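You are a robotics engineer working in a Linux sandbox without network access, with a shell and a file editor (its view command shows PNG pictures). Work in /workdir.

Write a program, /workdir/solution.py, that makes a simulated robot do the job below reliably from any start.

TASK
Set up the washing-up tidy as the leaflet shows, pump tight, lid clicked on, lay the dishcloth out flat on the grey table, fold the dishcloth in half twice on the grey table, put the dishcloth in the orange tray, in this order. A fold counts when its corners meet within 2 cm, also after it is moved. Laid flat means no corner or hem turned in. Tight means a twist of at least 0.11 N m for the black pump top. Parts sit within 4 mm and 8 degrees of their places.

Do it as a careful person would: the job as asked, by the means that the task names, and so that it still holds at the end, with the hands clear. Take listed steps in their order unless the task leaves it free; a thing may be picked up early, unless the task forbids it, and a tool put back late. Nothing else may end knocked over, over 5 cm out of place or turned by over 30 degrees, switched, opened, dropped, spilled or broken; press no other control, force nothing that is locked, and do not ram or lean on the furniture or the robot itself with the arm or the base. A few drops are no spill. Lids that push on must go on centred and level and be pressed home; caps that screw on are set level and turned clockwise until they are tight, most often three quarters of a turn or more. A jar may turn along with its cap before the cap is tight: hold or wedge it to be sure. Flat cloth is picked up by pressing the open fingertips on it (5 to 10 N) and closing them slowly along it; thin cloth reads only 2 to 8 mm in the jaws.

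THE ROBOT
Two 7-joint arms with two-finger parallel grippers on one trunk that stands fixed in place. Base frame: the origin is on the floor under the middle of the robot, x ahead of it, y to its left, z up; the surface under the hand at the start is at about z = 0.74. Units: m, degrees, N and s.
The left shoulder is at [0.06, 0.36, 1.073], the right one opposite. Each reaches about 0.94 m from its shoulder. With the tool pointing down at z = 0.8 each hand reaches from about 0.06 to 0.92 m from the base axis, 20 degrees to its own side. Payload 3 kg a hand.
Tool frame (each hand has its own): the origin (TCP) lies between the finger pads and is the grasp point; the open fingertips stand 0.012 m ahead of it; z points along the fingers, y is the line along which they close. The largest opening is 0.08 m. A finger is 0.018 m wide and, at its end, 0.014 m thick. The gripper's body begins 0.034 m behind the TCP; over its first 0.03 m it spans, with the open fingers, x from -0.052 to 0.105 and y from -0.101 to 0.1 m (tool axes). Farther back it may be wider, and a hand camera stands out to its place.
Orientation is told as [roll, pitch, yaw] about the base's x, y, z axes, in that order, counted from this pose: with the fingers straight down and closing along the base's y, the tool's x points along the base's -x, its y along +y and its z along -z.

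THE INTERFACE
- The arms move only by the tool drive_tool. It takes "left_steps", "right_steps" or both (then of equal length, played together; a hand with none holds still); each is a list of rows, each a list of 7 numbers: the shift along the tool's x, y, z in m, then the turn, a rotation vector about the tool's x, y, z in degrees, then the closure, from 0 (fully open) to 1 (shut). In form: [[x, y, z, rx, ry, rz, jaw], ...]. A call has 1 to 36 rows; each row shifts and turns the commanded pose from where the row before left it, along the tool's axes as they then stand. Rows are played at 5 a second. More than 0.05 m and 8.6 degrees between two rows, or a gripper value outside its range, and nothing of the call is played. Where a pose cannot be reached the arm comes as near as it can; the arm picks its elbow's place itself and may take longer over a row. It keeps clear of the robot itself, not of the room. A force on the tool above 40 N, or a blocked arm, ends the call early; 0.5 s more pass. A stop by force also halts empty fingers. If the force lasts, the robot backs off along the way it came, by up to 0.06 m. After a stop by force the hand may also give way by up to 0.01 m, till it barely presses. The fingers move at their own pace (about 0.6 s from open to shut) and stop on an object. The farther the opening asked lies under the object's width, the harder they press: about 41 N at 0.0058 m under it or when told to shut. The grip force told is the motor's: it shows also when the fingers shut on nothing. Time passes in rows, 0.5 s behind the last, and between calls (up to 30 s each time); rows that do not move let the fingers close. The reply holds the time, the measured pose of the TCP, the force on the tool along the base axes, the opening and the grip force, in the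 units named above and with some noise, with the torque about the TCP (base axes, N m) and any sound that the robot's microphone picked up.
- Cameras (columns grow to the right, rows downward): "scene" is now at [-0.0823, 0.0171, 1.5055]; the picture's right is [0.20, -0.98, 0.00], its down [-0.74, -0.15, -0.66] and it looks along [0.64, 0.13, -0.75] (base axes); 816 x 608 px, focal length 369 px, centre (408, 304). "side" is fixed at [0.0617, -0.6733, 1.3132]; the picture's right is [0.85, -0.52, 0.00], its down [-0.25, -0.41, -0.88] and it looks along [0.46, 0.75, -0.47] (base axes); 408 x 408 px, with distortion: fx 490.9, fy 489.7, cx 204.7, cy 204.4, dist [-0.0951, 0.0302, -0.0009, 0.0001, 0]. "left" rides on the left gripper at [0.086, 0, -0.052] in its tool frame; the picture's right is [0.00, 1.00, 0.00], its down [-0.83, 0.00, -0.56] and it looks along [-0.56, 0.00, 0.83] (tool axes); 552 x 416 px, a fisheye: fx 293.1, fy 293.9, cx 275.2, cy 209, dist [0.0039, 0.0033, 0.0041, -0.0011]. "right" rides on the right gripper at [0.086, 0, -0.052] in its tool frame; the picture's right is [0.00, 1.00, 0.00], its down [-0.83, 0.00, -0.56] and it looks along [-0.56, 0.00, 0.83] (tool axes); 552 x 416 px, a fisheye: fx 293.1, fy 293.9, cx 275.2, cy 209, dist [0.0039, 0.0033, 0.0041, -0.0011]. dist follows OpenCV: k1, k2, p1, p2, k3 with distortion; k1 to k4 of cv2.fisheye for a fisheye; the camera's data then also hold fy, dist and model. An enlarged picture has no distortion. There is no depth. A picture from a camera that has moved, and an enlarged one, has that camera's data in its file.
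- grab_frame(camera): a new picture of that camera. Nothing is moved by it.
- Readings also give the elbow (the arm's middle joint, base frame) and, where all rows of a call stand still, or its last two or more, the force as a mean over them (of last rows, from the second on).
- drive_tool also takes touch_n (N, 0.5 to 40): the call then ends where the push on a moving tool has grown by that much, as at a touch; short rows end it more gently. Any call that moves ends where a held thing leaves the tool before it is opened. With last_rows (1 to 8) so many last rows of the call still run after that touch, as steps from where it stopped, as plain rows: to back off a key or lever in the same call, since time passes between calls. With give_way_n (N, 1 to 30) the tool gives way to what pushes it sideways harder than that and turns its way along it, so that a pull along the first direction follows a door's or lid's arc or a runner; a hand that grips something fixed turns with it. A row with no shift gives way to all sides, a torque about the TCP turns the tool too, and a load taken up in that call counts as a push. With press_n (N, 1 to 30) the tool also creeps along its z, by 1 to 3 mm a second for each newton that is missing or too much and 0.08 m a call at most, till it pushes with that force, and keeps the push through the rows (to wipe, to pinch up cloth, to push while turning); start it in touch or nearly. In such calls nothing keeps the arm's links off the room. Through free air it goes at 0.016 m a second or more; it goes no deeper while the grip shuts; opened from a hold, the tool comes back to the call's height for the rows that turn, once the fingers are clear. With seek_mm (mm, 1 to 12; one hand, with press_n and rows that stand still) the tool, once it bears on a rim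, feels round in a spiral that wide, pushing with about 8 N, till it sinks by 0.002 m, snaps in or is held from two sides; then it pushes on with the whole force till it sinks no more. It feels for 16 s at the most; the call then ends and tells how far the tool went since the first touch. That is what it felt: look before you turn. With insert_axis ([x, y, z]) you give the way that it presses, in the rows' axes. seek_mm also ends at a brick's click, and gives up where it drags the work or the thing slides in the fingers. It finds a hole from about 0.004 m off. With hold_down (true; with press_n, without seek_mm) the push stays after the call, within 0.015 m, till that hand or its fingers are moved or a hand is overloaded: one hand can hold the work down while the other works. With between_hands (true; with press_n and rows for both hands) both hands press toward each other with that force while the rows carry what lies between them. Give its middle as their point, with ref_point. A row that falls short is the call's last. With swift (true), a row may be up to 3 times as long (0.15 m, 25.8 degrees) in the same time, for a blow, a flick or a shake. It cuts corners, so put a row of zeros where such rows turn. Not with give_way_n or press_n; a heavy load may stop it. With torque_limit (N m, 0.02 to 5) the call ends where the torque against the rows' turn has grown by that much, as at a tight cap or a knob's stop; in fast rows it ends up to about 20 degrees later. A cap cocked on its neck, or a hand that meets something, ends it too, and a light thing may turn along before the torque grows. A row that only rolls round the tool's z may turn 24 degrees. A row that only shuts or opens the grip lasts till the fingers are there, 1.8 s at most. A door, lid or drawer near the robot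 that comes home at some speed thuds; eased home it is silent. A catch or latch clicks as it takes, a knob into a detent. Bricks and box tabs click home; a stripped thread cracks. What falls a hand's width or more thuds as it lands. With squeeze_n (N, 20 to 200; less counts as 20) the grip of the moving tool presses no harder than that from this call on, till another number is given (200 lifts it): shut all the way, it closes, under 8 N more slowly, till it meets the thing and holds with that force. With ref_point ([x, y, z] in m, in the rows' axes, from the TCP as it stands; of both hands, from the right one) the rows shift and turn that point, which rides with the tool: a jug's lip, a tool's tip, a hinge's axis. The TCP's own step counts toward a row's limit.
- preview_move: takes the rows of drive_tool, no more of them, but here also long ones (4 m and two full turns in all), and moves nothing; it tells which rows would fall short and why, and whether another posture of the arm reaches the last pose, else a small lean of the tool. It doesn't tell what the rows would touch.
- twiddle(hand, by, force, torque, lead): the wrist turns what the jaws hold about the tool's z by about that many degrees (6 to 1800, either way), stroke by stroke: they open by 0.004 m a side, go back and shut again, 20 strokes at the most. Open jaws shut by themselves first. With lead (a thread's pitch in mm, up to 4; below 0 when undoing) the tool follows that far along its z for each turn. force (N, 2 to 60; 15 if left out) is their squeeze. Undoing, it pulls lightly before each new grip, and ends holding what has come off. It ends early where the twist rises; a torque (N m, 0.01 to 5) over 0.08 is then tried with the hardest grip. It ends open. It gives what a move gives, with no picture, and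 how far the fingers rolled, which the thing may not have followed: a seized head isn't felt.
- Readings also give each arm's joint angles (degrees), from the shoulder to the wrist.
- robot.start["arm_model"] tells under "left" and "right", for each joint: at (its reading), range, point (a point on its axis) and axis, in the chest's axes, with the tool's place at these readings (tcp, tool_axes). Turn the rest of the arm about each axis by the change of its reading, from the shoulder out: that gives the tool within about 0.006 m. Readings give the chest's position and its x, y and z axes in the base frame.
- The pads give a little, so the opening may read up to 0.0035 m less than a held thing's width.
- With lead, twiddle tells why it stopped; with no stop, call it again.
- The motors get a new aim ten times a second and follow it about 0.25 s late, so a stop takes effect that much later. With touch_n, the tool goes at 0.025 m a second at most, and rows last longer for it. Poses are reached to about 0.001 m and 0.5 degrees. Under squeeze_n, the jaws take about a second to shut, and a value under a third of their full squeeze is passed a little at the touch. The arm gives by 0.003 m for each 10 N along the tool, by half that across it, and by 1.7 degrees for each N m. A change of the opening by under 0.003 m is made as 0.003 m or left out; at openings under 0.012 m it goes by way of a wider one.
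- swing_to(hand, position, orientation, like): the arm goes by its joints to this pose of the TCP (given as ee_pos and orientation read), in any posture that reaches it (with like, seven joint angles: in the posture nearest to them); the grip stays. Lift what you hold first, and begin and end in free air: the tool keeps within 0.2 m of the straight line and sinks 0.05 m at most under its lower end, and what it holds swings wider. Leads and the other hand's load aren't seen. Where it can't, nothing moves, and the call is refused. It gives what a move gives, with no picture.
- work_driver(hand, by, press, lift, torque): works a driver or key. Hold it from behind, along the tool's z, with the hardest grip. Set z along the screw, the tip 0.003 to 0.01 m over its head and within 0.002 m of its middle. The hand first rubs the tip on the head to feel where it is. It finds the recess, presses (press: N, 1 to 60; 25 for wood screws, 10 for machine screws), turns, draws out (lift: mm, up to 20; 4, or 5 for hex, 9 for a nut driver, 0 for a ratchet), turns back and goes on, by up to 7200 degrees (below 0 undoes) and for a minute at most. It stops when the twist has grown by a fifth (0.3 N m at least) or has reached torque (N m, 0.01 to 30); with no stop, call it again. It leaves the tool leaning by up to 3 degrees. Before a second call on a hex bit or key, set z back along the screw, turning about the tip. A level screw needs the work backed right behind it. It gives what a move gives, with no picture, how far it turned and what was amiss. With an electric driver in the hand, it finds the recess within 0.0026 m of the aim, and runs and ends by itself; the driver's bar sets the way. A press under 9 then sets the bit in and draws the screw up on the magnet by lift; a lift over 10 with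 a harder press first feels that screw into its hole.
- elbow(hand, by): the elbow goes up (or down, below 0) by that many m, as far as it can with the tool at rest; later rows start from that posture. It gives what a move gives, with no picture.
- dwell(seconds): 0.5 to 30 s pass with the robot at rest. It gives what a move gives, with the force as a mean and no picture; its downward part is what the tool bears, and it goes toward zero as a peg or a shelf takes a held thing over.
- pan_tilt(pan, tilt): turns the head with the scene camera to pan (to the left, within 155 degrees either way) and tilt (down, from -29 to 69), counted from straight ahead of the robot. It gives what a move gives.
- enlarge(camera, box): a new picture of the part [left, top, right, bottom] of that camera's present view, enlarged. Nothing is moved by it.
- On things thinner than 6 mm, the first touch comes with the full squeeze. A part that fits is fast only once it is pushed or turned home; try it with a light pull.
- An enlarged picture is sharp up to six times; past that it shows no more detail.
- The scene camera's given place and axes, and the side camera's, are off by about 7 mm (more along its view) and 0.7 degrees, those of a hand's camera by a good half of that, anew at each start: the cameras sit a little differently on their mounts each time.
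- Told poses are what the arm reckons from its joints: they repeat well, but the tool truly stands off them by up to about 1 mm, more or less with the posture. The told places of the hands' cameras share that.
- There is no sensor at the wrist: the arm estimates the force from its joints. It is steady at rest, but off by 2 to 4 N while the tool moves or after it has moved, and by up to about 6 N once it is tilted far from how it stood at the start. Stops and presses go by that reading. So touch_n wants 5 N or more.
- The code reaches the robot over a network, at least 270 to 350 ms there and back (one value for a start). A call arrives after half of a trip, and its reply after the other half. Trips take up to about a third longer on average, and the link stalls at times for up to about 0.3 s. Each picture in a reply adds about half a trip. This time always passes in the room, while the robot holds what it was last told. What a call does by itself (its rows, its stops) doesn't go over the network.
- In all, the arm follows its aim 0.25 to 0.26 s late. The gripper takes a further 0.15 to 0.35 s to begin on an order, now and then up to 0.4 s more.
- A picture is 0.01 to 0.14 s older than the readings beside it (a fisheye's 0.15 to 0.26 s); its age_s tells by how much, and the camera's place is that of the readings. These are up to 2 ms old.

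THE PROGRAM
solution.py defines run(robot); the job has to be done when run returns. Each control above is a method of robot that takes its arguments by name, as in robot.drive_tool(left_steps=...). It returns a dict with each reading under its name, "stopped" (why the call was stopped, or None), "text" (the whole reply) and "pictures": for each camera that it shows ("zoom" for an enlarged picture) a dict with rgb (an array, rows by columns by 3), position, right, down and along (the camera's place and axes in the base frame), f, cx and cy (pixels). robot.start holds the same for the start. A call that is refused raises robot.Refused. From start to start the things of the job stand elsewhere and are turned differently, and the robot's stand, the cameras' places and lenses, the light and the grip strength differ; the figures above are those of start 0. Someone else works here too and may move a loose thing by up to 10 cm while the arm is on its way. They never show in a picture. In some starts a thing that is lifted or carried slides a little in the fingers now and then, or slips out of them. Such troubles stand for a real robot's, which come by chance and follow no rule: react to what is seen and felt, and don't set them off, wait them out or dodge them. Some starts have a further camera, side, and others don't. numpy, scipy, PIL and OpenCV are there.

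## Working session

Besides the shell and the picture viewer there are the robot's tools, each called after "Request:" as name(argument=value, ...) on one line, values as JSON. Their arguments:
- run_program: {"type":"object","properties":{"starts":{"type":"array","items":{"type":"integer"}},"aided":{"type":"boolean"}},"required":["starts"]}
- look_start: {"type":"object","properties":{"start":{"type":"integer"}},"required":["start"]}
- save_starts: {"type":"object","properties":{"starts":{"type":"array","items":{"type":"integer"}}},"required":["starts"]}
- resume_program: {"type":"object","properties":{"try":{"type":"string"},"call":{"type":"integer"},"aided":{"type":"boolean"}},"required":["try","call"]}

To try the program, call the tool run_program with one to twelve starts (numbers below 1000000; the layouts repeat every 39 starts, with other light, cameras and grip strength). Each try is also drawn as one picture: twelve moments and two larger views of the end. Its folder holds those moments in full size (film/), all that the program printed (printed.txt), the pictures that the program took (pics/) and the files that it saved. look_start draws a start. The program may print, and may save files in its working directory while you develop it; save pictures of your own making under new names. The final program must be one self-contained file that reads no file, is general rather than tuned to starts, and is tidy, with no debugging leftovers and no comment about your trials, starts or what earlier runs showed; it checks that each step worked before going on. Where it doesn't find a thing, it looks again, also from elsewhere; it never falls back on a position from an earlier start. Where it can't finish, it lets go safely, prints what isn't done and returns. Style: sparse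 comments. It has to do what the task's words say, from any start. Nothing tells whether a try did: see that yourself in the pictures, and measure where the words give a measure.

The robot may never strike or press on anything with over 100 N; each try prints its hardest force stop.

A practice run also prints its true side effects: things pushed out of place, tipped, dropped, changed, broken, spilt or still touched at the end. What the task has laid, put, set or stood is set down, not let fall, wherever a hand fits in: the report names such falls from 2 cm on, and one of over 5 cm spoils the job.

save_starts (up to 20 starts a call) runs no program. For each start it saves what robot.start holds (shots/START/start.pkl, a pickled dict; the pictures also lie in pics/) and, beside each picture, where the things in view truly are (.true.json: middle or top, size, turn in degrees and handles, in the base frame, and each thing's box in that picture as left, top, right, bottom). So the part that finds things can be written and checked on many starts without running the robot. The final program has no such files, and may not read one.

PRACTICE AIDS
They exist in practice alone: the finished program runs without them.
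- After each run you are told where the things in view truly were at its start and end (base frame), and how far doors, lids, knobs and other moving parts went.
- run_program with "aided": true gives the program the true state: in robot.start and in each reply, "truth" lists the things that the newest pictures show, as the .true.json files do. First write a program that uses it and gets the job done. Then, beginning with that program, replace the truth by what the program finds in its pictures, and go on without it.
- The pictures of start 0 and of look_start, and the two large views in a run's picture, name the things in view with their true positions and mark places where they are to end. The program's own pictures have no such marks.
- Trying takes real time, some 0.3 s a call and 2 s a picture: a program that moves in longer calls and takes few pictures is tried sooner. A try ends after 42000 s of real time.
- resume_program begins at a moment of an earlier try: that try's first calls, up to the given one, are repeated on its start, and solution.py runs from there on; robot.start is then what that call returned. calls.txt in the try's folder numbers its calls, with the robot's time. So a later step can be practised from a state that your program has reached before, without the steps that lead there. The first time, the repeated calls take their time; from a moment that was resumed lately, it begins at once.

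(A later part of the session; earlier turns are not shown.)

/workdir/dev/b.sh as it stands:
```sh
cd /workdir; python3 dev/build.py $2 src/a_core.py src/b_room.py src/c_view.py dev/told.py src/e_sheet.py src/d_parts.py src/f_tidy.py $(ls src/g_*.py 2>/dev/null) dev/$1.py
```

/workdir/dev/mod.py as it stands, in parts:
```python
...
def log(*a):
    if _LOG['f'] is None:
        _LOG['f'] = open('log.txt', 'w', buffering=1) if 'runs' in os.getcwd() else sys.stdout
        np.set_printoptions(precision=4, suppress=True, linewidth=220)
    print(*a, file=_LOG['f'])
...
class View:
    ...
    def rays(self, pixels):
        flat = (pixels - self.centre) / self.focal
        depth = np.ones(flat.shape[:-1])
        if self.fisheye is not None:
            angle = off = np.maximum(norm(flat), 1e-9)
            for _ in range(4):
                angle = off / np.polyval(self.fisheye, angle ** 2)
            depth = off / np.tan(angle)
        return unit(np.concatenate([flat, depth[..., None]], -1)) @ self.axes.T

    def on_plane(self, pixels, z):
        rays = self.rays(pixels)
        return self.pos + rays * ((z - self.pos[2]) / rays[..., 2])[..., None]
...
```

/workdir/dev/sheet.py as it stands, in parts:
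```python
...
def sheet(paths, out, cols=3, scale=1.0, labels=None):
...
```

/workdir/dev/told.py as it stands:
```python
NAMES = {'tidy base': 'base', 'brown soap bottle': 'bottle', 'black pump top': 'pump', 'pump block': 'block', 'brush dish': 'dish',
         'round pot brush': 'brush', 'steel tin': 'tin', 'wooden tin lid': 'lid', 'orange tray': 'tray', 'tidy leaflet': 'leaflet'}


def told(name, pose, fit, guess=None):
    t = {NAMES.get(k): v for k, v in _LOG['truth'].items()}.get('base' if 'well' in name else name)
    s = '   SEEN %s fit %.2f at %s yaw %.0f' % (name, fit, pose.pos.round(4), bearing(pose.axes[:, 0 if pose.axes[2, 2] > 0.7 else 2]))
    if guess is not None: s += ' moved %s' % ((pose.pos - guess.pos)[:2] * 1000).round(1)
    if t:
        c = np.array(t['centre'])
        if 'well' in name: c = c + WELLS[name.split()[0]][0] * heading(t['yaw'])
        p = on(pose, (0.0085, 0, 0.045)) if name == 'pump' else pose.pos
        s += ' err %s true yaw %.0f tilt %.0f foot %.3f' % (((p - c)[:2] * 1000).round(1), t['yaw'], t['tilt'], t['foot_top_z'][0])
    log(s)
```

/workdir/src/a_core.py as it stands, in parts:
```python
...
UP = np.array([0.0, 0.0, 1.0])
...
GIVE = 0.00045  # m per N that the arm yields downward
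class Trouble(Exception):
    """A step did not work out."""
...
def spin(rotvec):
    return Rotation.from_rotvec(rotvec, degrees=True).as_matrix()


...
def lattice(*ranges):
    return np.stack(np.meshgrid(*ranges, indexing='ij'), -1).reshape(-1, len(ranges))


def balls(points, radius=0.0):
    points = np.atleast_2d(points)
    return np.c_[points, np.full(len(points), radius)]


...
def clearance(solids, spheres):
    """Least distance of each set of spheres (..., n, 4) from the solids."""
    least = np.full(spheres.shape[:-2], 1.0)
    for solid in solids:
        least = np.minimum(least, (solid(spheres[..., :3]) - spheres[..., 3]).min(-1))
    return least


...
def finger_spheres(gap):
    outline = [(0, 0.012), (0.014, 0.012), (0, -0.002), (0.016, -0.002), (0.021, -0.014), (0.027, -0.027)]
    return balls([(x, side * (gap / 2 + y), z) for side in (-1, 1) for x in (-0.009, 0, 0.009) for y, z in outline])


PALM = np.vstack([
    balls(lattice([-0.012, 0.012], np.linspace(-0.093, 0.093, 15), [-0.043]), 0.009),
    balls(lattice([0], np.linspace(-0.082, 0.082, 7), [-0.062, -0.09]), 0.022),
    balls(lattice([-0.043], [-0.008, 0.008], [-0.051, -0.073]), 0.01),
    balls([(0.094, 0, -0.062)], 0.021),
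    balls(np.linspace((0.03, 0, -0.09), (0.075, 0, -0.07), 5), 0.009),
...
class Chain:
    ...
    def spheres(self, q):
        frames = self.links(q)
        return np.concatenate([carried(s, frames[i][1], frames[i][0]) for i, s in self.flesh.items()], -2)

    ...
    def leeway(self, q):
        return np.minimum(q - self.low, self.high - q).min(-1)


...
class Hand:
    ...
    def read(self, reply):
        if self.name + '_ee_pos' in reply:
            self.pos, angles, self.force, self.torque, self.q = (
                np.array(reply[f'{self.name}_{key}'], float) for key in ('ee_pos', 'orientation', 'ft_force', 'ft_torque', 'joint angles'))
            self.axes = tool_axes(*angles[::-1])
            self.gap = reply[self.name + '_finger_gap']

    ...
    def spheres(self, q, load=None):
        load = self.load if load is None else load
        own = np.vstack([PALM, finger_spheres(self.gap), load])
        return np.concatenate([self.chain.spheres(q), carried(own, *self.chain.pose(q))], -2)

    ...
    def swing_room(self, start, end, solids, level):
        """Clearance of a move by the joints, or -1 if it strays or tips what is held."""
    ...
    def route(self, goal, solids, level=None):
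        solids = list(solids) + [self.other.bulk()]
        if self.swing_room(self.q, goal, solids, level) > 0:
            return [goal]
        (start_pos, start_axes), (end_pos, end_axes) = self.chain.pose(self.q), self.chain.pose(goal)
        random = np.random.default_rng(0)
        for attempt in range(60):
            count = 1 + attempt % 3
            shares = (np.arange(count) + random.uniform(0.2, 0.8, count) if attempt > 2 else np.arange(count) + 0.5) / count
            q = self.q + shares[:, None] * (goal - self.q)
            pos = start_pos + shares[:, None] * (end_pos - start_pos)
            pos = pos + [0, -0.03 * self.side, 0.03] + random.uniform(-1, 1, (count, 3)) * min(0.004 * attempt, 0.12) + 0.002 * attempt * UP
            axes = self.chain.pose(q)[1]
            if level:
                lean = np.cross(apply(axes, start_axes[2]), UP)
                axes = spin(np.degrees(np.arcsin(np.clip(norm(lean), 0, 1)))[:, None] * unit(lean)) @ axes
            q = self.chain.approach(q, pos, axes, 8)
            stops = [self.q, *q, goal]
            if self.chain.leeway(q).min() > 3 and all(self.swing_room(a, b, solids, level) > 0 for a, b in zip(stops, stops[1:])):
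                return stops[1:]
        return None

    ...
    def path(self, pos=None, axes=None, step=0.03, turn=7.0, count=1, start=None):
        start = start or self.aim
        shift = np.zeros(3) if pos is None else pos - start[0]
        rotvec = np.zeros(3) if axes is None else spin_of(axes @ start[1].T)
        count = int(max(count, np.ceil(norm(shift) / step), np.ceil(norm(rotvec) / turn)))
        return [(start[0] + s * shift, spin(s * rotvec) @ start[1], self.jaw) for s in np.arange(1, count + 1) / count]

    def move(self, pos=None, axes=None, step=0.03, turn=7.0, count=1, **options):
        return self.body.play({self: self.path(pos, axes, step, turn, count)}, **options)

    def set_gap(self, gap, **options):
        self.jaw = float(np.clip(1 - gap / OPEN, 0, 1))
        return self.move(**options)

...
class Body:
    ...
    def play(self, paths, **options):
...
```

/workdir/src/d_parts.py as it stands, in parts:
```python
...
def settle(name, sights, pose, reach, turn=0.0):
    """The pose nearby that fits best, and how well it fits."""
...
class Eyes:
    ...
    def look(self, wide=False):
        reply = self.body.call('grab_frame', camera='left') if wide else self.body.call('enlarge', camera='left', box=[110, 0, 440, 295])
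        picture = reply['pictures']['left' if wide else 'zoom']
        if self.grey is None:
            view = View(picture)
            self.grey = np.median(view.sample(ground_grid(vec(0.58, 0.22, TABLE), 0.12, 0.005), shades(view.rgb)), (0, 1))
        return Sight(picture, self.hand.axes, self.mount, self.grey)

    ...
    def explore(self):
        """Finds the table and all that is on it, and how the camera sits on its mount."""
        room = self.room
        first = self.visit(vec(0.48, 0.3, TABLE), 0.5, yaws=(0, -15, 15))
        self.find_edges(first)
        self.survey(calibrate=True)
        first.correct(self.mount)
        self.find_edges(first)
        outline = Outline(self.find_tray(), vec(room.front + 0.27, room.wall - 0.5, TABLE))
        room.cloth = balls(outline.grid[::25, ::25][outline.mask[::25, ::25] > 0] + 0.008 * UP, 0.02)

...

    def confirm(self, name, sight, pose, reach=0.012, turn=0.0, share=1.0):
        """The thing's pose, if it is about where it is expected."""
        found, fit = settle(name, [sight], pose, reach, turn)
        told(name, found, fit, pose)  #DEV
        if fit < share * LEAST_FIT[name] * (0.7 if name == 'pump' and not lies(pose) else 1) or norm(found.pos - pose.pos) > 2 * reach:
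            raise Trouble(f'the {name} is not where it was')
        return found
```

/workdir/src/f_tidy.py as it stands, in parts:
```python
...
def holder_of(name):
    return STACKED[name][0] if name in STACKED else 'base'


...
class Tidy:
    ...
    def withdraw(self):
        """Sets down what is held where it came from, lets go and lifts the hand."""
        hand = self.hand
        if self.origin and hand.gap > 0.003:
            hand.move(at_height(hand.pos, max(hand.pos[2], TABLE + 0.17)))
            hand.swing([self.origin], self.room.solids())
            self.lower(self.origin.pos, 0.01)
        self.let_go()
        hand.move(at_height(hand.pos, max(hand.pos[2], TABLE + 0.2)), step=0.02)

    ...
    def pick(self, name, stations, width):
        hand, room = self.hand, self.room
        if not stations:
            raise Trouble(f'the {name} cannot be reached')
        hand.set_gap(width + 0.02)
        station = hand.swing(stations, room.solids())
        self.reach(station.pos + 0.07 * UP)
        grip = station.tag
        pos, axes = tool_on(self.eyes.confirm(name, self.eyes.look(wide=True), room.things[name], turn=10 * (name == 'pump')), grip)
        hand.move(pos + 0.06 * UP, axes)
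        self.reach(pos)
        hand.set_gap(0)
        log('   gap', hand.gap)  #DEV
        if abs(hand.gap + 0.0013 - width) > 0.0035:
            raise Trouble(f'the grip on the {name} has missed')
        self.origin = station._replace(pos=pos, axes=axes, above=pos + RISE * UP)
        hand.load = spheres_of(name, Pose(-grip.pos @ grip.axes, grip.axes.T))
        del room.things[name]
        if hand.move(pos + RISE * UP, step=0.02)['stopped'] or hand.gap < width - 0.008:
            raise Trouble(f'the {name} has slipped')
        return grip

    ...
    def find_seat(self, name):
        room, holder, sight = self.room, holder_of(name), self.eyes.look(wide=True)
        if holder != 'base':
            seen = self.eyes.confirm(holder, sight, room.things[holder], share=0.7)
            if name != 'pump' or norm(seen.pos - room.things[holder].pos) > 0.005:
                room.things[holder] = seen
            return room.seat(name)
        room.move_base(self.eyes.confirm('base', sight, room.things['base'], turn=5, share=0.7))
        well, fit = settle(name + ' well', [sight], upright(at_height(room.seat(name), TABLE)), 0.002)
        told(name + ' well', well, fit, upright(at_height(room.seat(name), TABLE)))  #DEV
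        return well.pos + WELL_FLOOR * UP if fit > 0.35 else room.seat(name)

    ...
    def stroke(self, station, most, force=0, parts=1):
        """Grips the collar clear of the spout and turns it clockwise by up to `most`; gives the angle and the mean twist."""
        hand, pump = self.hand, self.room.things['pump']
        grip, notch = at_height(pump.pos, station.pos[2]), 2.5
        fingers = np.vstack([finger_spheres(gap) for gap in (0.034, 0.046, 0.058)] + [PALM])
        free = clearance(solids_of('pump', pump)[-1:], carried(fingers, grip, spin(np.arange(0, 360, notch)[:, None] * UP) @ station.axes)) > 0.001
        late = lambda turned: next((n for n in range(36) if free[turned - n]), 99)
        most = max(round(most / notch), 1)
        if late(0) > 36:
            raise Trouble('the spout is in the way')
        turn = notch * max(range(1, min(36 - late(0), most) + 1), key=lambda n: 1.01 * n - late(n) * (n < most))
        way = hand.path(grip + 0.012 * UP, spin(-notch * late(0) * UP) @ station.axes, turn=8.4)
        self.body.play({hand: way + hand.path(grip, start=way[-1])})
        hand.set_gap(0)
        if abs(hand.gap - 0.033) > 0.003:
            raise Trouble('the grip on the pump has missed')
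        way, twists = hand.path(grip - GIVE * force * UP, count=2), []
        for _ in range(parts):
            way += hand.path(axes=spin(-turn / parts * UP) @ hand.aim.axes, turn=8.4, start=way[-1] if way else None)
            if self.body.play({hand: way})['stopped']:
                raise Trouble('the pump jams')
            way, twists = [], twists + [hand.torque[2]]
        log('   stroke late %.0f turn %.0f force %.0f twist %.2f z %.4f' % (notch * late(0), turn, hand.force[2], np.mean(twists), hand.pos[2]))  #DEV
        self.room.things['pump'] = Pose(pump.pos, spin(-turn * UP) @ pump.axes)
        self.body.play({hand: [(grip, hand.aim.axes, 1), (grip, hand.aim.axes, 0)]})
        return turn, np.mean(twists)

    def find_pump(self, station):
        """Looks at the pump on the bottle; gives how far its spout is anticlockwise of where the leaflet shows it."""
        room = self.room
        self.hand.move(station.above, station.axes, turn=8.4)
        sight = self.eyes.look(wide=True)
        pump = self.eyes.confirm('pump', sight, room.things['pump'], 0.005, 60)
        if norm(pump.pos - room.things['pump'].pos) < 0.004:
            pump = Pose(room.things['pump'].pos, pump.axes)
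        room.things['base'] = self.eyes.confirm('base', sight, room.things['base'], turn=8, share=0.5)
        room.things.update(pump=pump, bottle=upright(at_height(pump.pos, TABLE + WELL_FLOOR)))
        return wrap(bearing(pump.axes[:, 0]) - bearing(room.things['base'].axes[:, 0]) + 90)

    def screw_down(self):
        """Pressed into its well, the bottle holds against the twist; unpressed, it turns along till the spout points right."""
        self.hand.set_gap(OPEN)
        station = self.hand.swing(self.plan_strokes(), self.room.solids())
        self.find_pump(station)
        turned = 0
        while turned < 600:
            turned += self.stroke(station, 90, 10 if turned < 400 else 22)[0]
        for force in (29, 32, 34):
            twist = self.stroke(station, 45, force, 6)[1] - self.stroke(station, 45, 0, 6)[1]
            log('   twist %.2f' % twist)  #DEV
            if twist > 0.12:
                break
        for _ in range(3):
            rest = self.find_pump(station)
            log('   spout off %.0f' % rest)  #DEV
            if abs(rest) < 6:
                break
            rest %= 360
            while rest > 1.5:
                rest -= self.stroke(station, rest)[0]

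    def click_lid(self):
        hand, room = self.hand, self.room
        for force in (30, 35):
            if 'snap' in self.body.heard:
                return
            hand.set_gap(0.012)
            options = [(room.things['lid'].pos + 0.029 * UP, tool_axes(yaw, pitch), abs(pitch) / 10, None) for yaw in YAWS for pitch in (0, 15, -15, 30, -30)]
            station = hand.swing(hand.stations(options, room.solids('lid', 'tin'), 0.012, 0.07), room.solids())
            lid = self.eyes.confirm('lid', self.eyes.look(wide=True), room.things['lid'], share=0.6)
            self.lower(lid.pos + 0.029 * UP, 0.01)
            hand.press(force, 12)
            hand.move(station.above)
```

```bash
cd /workdir; python3 - <<'E'
import re
def sub(f,a,b,n=1):
    s=open(f).read(); assert s.count(a)>=1,(f,a); 
    if n==1: assert s.count(a)==1,(f,a,s.count(a))
    open(f,'w').write(s.replace(a,b))
sub('src/a_core.py',"""            if self.chain.leeway(q).min() > 3 and all(self.swing_room(a, b, solids, level) > 0 for a, b in zip(stops, stops[1:])):
""","""            free = self.chain.leeway(q).min() > 3 and clearance(solids, self.spheres(q)).min() > 0.02
            if free and all(self.swing_room(a, b, solids, level) > 0 for a, b in zip(stops, stops[1:])):
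""")
f='src/f_tidy.py'
sub(f,"""        hand = self.hand
        if self.origin and hand.gap > 0.003:
""","""        hand = self.hand
        if self.origin:
            hand.set_gap(0)
        if self.origin and hand.gap > 0.003:
""")
sub(f,"""        fingers = np.vstack([finger_spheres(gap) for gap in (0.034, 0.046, 0.058)] + [PALM])
""","""        knuckles = balls(lattice([-0.009, 0, 0.009], [-0.029, 0.029], [-0.012, -0.018, -0.024]), 0.004)
        fingers = np.vstack([finger_spheres(gap) for gap in (0.034, 0.046, 0.058)] + [knuckles, PALM])
""")
sub(f,"""        if abs(hand.gap - 0.033) > 0.003:
            raise Trouble('the grip on the pump has missed')
        way, twists = hand.path(grip - GIVE * force * UP, count=2), []
        for _ in range(parts):
            way += hand.path(axes=spin(-turn / parts * UP) @ hand.aim.axes, turn=8.4, start=way[-1] if way else None)
            if self.body.play({hand: way})['stopped']:
                raise Trouble('the pump jams')
            way, twists = [], twists + [hand.torque[2]]
""","""        if not 0.03 < hand.gap < 0.0345:
            raise Trouble('the grip on the pump has missed')
        rest, twists = hand.force[2], []
        for _ in range(3 if force > 15 else force > 0):
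            if hand.force[2] - rest < force - 2:
                hand.move(hand.aim.pos - GIVE * (force - hand.force[2] + rest) * UP, count=2)
        for _ in range(parts):
            if hand.move(axes=spin(-turn / parts * UP) @ hand.aim.axes, turn=8.4)['stopped']:
                raise Trouble('the pump jams')
            twists.append(hand.torque[2])
""")
sub(f,"""        room = self.room
        self.hand.move(station.above, station.axes, turn=8.4)
        sight = self.eyes.look(wide=True)
        pump = self.eyes.confirm('pump', sight, room.things['pump'], 0.005, 60)
""","""        room, sights = self.room, []
        self.hand.move(station.above)
        for turn in (-80, 0):
            self.hand.move(station.above, spin(turn * UP) @ station.axes, turn=8.4)
            sights.append(self.eyes.look(wide=True))
        pump = self.eyes.confirm('pump', room.things['pump'], 0.005, 60, sights=sights)
""")
sub(f,"self.eyes.confirm('base', sight, room.things['base'], turn=8, share=0.5)","self.eyes.confirm('base', room.things['base'], turn=8, share=0.5, sights=sights)")
sub(f,"self.eyes.confirm(name, self.eyes.look(wide=True), room.things[name]","self.eyes.confirm(name, room.things[name]",2)
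sub(f,"self.eyes.confirm('lid', self.eyes.look(wide=True), room","self.eyes.confirm('lid', room")
sub(f,"room, holder, sight = self.room, holder_of(name), self.eyes.look(wide=True)","room, holder, sights = self.room, holder_of(name), [self.eyes.look(wide=True)]")
sub(f,"self.eyes.confirm(holder, sight, room.things[holder], share=0.7)","self.eyes.confirm(holder, room.things[holder], share=0.7, sights=sights)")
sub(f,"self.eyes.confirm('base', sight, room.things['base'], turn=5, share=0.7)","self.eyes.confirm('base', room.things['base'], turn=5, share=0.7, sights=sights)")
sub(f,"settle(name + ' well', [sight], ","settle(name + ' well', sights, ")
sub(f,"""        for force in (29, 32, 34):
""","""        for force in (30, 31, 32):
""")
sub(f,"""        for _ in range(3):
            rest = self.find_pump(station)
            log('   spout off %.0f' % rest)  #DEV
            if abs(rest) < 6:
                break
            rest %= 360
""","""        for _ in range(4):
            rest = self.find_pump(station)
            log('   spout off %.0f' % rest)  #DEV
            if abs(rest) < 6:
                break
            rest = rest % 360 - 14 * (rest % 360 > 40)
""")
f='src/d_parts.py'
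sub(f,"""    def confirm(self, name, sight, pose, reach=0.012, turn=0.0, share=1.0):
        \"\"\"The thing's pose, if it is about where it is expected.\"\"\"
        found, fit = settle(name, [sight], pose, reach, turn)
""","""    def confirm(self, name, pose, reach=0.012, turn=0.0, share=1.0, sights=None):
        \"\"\"The thing's pose, if it is about where it is expected.\"\"\"
        found, fit = settle(name, sights or [self.look(wide=True)], pose, reach, turn)
""")
E
grep -n "confirm(" src/*.py dev/p*.py dev/fake.py | cut -c1-200; cat dev/fake.py | head -80; cat dev/p4.py
```

```text
src/d_parts.py:276:    def confirm(self, name, pose, reach=0.012, turn=0.0, share=1.0, sights=None):
src/f_tidy.py:123:        pos, axes = tool_on(self.eyes.confirm(name, room.things[name], turn=10 * (name == 'pump')), grip)
src/f_tidy.py:162:        self.eyes.confirm(name, room.things[name], 0.004, 15 * (name == 'pump'), 0.6)
src/f_tidy.py:168:            seen = self.eyes.confirm(holder, room.things[holder], share=0.7, sights=sights)
src/f_tidy.py:172:        room.move_base(self.eyes.confirm('base', room.things['base'], turn=5, share=0.7, sights=sights))
src/f_tidy.py:263:        pump = self.eyes.confirm('pump', room.things['pump'], 0.005, 60, sights=sights)
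src/f_tidy.py:266:        room.things['base'] = self.eyes.confirm('base', room.things['base'], turn=8, share=0.5, sights=sights)
src/f_tidy.py:300:            lid = self.eyes.confirm('lid', room.things['lid'], share=0.6)
"""Kinematic stand-in for the robot: only for catching coding errors and timing plans."""
import sys; sys.path.insert(0,'/workdir/dev')
import numpy as np, mod
from mod import *
from truth import truth, start
class Fake:
    class Refused(Exception): pass
    def __init__(s,n):
        s.start=dict(start(n)); s.T=truth(n); s.start['truth']=list(s.T.values()); s.b=Body(s); s.t=0; s.first=True
        s.q={h.name:h.q for h in (s.b.left,s.b.right)}; s.gap={'left':0.08,'right':0.08}
    def reply(s):
        r={'t':s.t,'stopped':None,'text':'','pictures':s.start['pictures']}
        for h in (s.b.left,s.b.right):
            p,a=h.chain.pose(s.q[h.name]); n=h.name
            r.update({n+'_ee_pos':p.round(4).tolist(),n+'_orientation':Rotation.from_matrix(a*[-1,1,-1]).as_euler('xyz',degrees=True).round(1).tolist(),n+'_ft_force':[0,0,0],n+'_ft_torque':[0,0,0],n+'_joint angles':s.q[n].round(1).tolist(),n+'_finger_gap':s.gap[n],n+'_grasp_force':0})
        return r
    def swing_to(s,hand,position,orientation,like): s.q[hand]=np.array(like); s.t+=2; return s.reply()
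    def drive_tool(s,left_steps=None,right_steps=None,**kw):
        for h,rows in ((s.b.left,left_steps),(s.b.right,right_steps)):
            if not rows: continue
            p,a=h.chain.pose(s.q[h.name])
            for r in rows:
                assert norm(np.array(r[:3]))<0.0501 and (norm(np.array(r[3:6]))<8.6 or abs(r[5])<24.01),r
                p=p+a@r[:3]; a=a@spin(r[3:6]); s.q[h.name]=h.chain.approach(s.q[h.name],p,a,3); s.gap[h.name]=0.08*(1-r[6])
        s.t+=0.8+0.2*len(left_steps or right_steps); return s.reply()
    def __getattr__(s,n): return lambda **kw: s.reply()
"""Smoke test of the assembly code with a stand-in robot."""
from p1 import *
n=int(sys.argv[1]); true=layout(n)
class F2(Fake):
    width=0.03
    def reply(s):
        r=Fake.reply(s)
        if s.gap['left']<0.001: r['left_finger_gap']=F2.width-0.001
        r['pictures']={**r['pictures'],'zoom':r['pictures']['left']}; return r
    def drive_tool(s,**kw):
        r=Fake.drive_tool(s,**kw)
        if s.gap['left']<0.001: r['left_finger_gap']=F2.width-0.001
        if 'touch_n' in kw and kw['touch_n']==6: pass
        return r
real_settle=mod.settle
def scan(name,*a,**k): return true.things[name]
def settle(name,sights,pose,reach,turn=0.0):
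    real_settle(name,sights,pose,reach,turn)
    return pose,(2.0 if name.endswith('well') or pose.pos[2]<TABLE+.003 or any(p.axes[2,2]<.7 for p in [pose]) or reach!=0.008 else 0.1)
if len(sys.argv)>2: mod.scan=scan; mod.settle=settle
osd=Tidy.screw_down
def sd(self): F2.width=0.034; return osd(self)
Tidy.screw_down=sd
op=Tidy.pick
def pick(self,name,st,width): F2.width=width; return op(self,name,st,width)
Tidy.pick=pick
mod.trace=lambda *a:None
t0=time.time(); mod.run(F2(n)); print(time.time()-t0)
```

```bash
cd /workdir; sh dev/b.sh r_asm mod; (cd dev; timeout 300 python3 p4.py 0 m 2>&1 | tail -5 | cut -c1-200); for r in 013 014 015 016 017 018 019 020 021 022 023 024 025; do echo -n "$r: "; ls -d runs/${r}_* | wc -l | tr '\n' ' '; ls runs/${r}_*/top*.png 2>/dev/null | wc -l; done; cat dev/sheet.py; cat dev/p1.py | head -40
```

```text
   short by -0.0060
   SEEN lid fit 2.00 at [0.7358 0.468  0.815 ] yaw 10 moved [0. 0.]
   short by -0.0060
done
20.35917019844055
013: 12 38
014: 12 63
015: 12 80
016: 12 120
017: 1 5
018: 1 2
019: 1 2
020: 1 1
021: 1 1
022: 1 12
023: 1 9
024: 1 15
025: 1 13
import sys, numpy as np, cv2
def sheet(paths, out, cols=3, scale=1.0, labels=None):
    ims=[]
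    for i,p in enumerate(paths):
        im=cv2.imread(p) if isinstance(p,str) else p.copy()
        if scale!=1: im=cv2.resize(im,None,fx=scale,fy=scale,interpolation=cv2.INTER_AREA if scale<1 else cv2.INTER_CUBIC)
        lab=labels[i] if labels else (p.replace('/pics','')[-28:] if isinstance(p,str) else str(i))
        cv2.putText(im,str(lab),(4,14),0,0.45,(0,255,255),1)
        ims.append(im)
    h=max(i.shape[0] for i in ims); w=max(i.shape[1] for i in ims)
    rows=(len(ims)+cols-1)//cols
    S=np.zeros((rows*h,cols*w,3),np.uint8)
    for i,im in enumerate(ims):
        r,c=divmod(i,cols); S[r*h:r*h+im.shape[0],c*w:c*w+im.shape[1]]=im
    cv2.imwrite(out,S)
if __name__=='__main__':
    sheet(sys.argv[4:],sys.argv[1],int(sys.argv[2]),float(sys.argv[3]))
"""Planning of all assembly steps on the saved layouts."""
import sys,time; sys.path.insert(0,'/workdir/dev')
from fake import *
from told import NAMES
def layout(n):
    T=truth(n); room=Room(); t=T['grey table']['top']; room.front=t[0]-0.357; room.wall=t[1]+0.459
    for k,t in T.items():
        name=NAMES.get(k)
        if k=='dishcloth': room.cloth=balls([vec(np.array(t['centre'][:2])+d,TABLE+.008) for d in lattice(*[np.arange(-.05,.051,.025)]*2)],.02)
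        if name in(None,'leaflet'): continue
        c=np.array(t['centre'])
        if name!='pump': room.things[name]=upright(at_height(c,TABLE),t['yaw'])
        elif t['tilt']<20: room.things[name]=upright(c-.0085*heading(t['yaw']-90)-.045*UP,t['yaw']-90)
        else:
            y=t['yaw']-90+62.6*(t['tilt']>100); room.things[name]=lying(c+.014*heading(y)-.007*heading(y+90),y,1,t['tilt']>100)
    return room
if __name__=='__main__':
  for n in map(int,sys.argv[1:]):
    print('=====',n); f=Fake(n); body=Body(f); room=layout(n); job=Tidy(body,room,None); t0=time.time()
    mod.trace=lambda *a:None
    body.right.park(room.solids()); body.left.park(room.solids())
    for name in list(PARTS)[:int(os.environ.get('N',6))]:
        try:
            h=body.left; st=job.plan(name)
            if not st and name=='pump':
                def pick(name,stations,width):
                    s=h.swing(stations,room.solids()); print('   end grip %.1f room %.4f'%(s.cost,s.room)); job.g=s.tag; room.things.pop(name); return s.tag
                class Ey:
                    def survey(s):
                        P=h.aim; room.things['pump']=Pose(P.pos-RISE*UP-P.axes@job.g.axes.T@job.g.pos,P.axes@job.g.axes.T)
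                job.pick=pick; job.eyes=Ey(); job.lay_pump_free(); st=job.plan(name)
            if not st: raise Trouble('no plan')
            s=h.swing(st,room.solids()); grip=s.tag
            h.load=spheres_of(name,Pose(-grip.pos@grip.axes,grip.axes.T)); room.things.pop(name)
            h.swing(job.puts(name,grip),room.solids(),level=None if name=='pump' else 12)
        except Trouble as e: print('   !!!',name,e)
        h.load=np.zeros((0,4))
        room.things[name]=upright(room.seat(name),bearing(room.things['base'].axes[:,0])-90); room.fitted.append(name)
        if name=='pump':
            try: h.swing(job.plan_strokes(),room.solids())
```

```bash
cd /workdir; python3 - <<'E'
import sys,glob; sys.path.insert(0,'dev')
from sheet import sheet
P=[];L=[]
for s in (11,15,16,14,9,0,1,2):
    fs=sorted(glob.glob('runs/016_start%d/top*.png'%s))[:7]
    fs+= [fs[-1]]*(7-len(fs))
    P+=fs; L+=['%d'%s]*7
sheet(P,'dev/v/a.png',7,0.56,L)
E
for s in 11 15 16 14 9 0 1 2 3 10 7 8; do echo == $s; grep -hE "^RESULT pass|^CHOSEN|SPAN|HELD|TROUBLE|clean" runs/016_start$s/log.txt | cut -c1-130 | head -14; done | head -150
```

```text
== 11
RESULT pass 0 0.29 [0.153 0.051 0.081 0.222] z [ 0. 20.  0.  0.]
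   clean {3: np.float32(0.09)}
CHOSEN tug [-0.19 -0.98  0.  ]
RESULT pass 0 0.35 [0.161 0.048 0.14  0.254] z [ 0. 14.  0.  0.]
   clean {2: np.float32(0.18), 3: np.float32(0.1)}
CHOSEN [('bis', 3), ('hem', 0)] toward
   HELD [('l', 0.0023), ('r', 0.0113)]
RESULT pass 0 0.37 [0.141 0.048 0.176 0.255] z [ 0. 11.  0.  0.]
   clean {2: np.float32(0.15), 3: np.float32(0.16)}
CHOSEN [('hem', 1), ('cross', 2)] toward
   HELD [('l', 0.0029), ('r', 0.003)]
RESULT pass 0 0.37 [0.162 0.038 0.191 0.264] z [ 0. 10.  0.  0.]
   clean {3: np.float32(0.17)}
CHOSEN tug [ 0.05 -1.    0.  ]
== 15
RESULT pass 0 0.34 [0.171 0.074 0.124 0.238] z [ 0. 17.  0.  0.]
   clean {3: np.float32(0.06)}
CHOSEN tug [ 0.42 -0.91  0.  ]
RESULT pass 0 0.43 [0.195 0.074 0.169 0.262] z [ 0. 17.  0.  0.]
   clean {2: np.float32(0.1), 3: np.float32(0.07)}
CHOSEN [('bis', 3), ('hem', 0)] toward
   HELD [('l', 0.0024), ('r', 0.0042)]
   SPAN 0.210 edge 0.317 toward
RESULT pass 1 0.59 [0.254 0.099 0.185 0.27 ] z [0. 0. 0. 0.]
   clean {2: np.float32(0.06), 3: np.float32(0.16)}
CHOSEN [('bis', 3), ('cross', 2)] away
   HELD [('l', 0.0027), ('r', 0.0057)]
   SPAN 0.227 edge 0.284 away
RESULT pass 2 0.98 [0.32  0.275 0.329 0.261] z [1. 1. 5. 0.] off [ 2.  2.  4. 16.] misfit 0.089 [ 24.   0. 148. 204.]
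== 16
RESULT pass 0 0.32 [0.158 0.077 0.103 0.237] z [0. 9. 0. 0.]
   clean {3: np.float32(0.09)}
CHOSEN tug [ 0.04 -1.    0.  ]
RESULT pass 0 0.46 [0.184 0.076 0.183 0.27 ] z [0. 8. 0. 0.]
   clean {2: np.float32(0.12), 3: np.float32(0.09)}
CHOSEN [('bis', 3), ('hem', 0)] toward
   HELD [('l', 0.0021), ('r', 0.003)]
   SPAN 0.212 edge 0.319 toward
RESULT pass 1 0.9 [0.294 0.193 0.315 0.277] z [0. 0. 0. 0.] off [355. 406. 414. 406.] misfit 0.235 [  0.  68. 656.  64.]
   clean {1: np.float32(0.1), 2: np.float32(0.07), 3: np.float32(0.11)}
CHOSEN [('cross', 2), ('bis', 1)] away
   HELD [('l', 0.0024), ('r', 0.0024)]
   SPAN 0.286 edge 0.343 away
RESULT pass 2 0.98 [0.33  0.263 0.322 0.275] z [0. 0. 5. 0.] off [ 4. 11.  6.  4.] misfit 0.076 [  0. 300.   0.   0.]
== 14
RESULT pass 0 0.29 [0.168 0.063 0.066 0.227] z [ 0. 12.  0.  0.]
   clean {3: np.float32(0.07)}
CHOSEN tug [ 0.01 -1.    0.  ]
RESULT pass 0 0.39 [0.179 0.063 0.148 0.26 ] z [ 0. 10.  0.  0.]
   clean {2: np.float32(0.17), 3: np.float32(0.08)}
CHOSEN [('bis', 3), ('cross', 2)] away
   HELD [('l', 0.0026), ('r', 0.0027)]
   SPAN 0.222 edge 0.279 away
RESULT pass 1 0.99 [0.313 0.274 0.33  0.251] z [0. 0. 5. 0.] off [ 2.  2.  5. 31.] misfit 0.073 [  0.   0.   4. 192.]
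CHOSEN sweep 2 1
RESULT pass 1 0.99 [0.313 0.274 0.331 0.251] z [0. 0. 2. 0.] off [ 2.  2.  5. 31.] misfit 0.073 [  0.   0.   0. 200.]
   clean {0: 0.08, 1: 0.08, 2: 0.08}
CHOSEN [('bis', 1), ('cross', 2)] toward
   HELD [('l', 0.0023), ('r', 0.0026)]
== 9
RESULT pass 0 0.28 [0.154 0.066 0.048 0.224] z [ 0.  8.  0. 10.]
   clean {2: np.float32(0.19), 3: np.float32(0.11)}
CHOSEN tug [-0.16 -0.99  0.  ]
RESULT pass 0 0.37 [0.182 0.065 0.087 0.252] z [0. 6. 0. 0.]
   clean {3: np.float32(0.07)}
CHOSEN tug [-0.28 -0.96  0.  ]
RESULT pass 0 0.43 [0.188 0.067 0.13  0.265] z [0. 4. 0. 0.]
   clean {3: np.float32(0.07)}
CHOSEN [('hem', None), ('hem', None)] toward
   HELD [('l', 0.0035), ('r', 0.0032)]
   SPAN 0.322 edge 0.482 toward
RESULT pass 1 0.37 [0.177 0.165 0.271 0.233] z [1. 5. 3. 6.]
   clean {1: np.float32(0.18), 3: np.float32(0.15)}
CHOSEN [('bis', 1), ('hem', 2)] away
== 0
RESULT pass 0 0.28 [0.136 0.072 0.082 0.212] z [0. 7. 0. 0.]
   clean {3: np.float32(0.08)}
CHOSEN tug [ 0.56 -0.83  0.  ]
RESULT pass 0 0.36 [0.151 0.072 0.142 0.249] z [0. 7. 0. 0.]
   clean {2: np.float32(0.18), 3: np.float32(0.07)}
CHOSEN [('bis', 3), ('cross', 2)] away
   HELD [('l', 0.0023), ('r', 0.0028)]
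   SPAN 0.222 edge 0.279 away
RESULT pass 1 0.98 [0.332 0.275 0.327 0.264] z [0. 0. 2. 0.] off [3. 4. 7. 5.] misfit 0.072 [ 0.  0. 88. 20.]
   HELD [('l', 0.0023), ('r', 0.0032)]
   HELD [('l', 0.008), ('r', 0.0039)]
== 1
RESULT pass 0 0.3 [0.172 0.087 0.051 0.224] z [ 0. 20.  0.  0.]
   clean {3: np.float32(0.08)}
CHOSEN tug [-0.06 -1.    0.  ]
RESULT pass 0 0.41 [0.188 0.085 0.125 0.264] z [ 0. 15.  0.  0.]
   clean {2: np.float32(0.15), 3: np.float32(0.09)}
CHOSEN [('bis', 3), ('hem', 0)] toward
   HELD [('l', 0.0063), ('r', 0.0039)]
RESULT pass 0 0.42 [0.186 0.081 0.141 0.264] z [ 0. 16.  0.  0.]
   clean {2: np.float32(0.12), 3: np.float32(0.19)}
CHOSEN [('bis', 3), ('hem', 0)] toward
   HELD [('l', 0.0027), ('r', 0.0024)]
RESULT pass 0 0.44 [0.19  0.08  0.159 0.262] z [ 0. 12.  0.  0.]
   clean {2: np.float32(0.1)}
CHOSEN [('hem', 3), ('cross', 2)] away
== 2
RESULT pass 0 0.36 [0.182 0.071 0.088 0.244] z [ 0. 20.  1.  0.]
   clean {2: np.float32(0.15), 3: np.float32(0.07)}
CHOSEN tug [ 0.34 -0.94  0.  ]
RESULT pass 0 0.45 [0.192 0.069 0.152 0.268] z [ 0. 12.  1.  0.]
   clean {2: np.float32(0.1), 3: np.float32(0.08)}
CHOSEN [('bis', 3), ('hem', 0)] toward
   HELD [('l', 0.0024), ('r', 0.0031)]
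   SPAN 0.199 edge 0.306 toward
RESULT pass 1 0.67 [0.229 0.127 0.137 0.25 ] z [0. 4. 2. 0.]
   clean {2: np.float32(0.08)}
CHOSEN [('cross', 2), ('hem', 3)] toward
   HELD [('l', 0.0022), ('r', 0.0026)]
RESULT pass 1 0.67 [0.233 0.135 0.138 0.247] z [0. 5. 3. 0.]
   clean {2: np.float32(0.15)}
== 3
RESULT pass 0 0.29 [0.159 0.082 0.065 0.222] z [0. 9. 2. 0.]
   clean {3: np.float32(0.18)}
CHOSEN tug [ 0.05 -1.    0.  ]
RESULT pass 0 0.33 [0.165 0.083 0.095 0.252] z [0. 7. 0. 0.]
   clean {2: np.float32(0.12), 3: np.float32(0.15)}
CHOSEN [('bis', 3), ('cross', 2)] away
   HELD [('l', 0.0022), ('r', 0.0026)]
   SPAN 0.228 edge 0.285 away
RESULT pass 1 0.99 [0.319 0.275 0.331 0.262] z [0. 0. 7. 0.] off [ 1.  1.  3. 21.] misfit 0.074 [  0.   0.  40. 104.]
CHOSEN sweep 2 0
RESULT pass 1 0.99 [0.319 0.275 0.332 0.264] z [0. 0. 2. 0.] off [ 1.  2.  2. 21.] misfit 0.063 [  0.   0.   0. 108.]
   clean {0: 0.08, 1: 0.08, 2: 0.08}
CHOSEN [('bis', 1), ('cross', 2)] toward
   HELD [('l', 0.0026), ('r', 0.0026)]
== 10
RESULT pass 0 0.3 [0.094 0.089 0.068 0.154] z [ 0. 32.  0. 10.]
   clean {}
CHOSEN tug [ 0.6 -0.8  0. ]
RESULT pass 0 0.4 [0.077 0.136 0.134 0.183] z [0. 0. 0. 1.]
   clean {1: np.float32(0.1), 2: np.float32(0.2)}
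CHOSEN [('bis', 1), ('cross', 2)] toward
   HELD [('l', 0.002), ('r', 0.0027)]
   SPAN 0.294 edge 0.351 toward
RESULT pass 1 0.94 [0.335 0.271 0.306 0.26 ] z [0. 0. 0. 0.] off [ 4.  3. 13.  4.] misfit 0.152 [  0.  96. 388.   0.]
   clean {0: 0.08, 1: 0.08, 3: 0.08}
CHOSEN [('bis', 1), ('cross', 0)] away
   HELD [('l', 0.0023), ('r', 0.0023)]
   SPAN 0.228 edge 0.285 away
RESULT pass 2 0.97 [0.333 0.254 0.31  0.274] z [7. 0. 0. 0.] off [ 8. 26.  2.  3.] misfit 0.077 [  8. 248.   0.   0.]
== 7
RESULT pass 0 0.26 [0.116 0.055 0.046 0.171] z [ 0. 18.  0.  0.]
   clean {}
```

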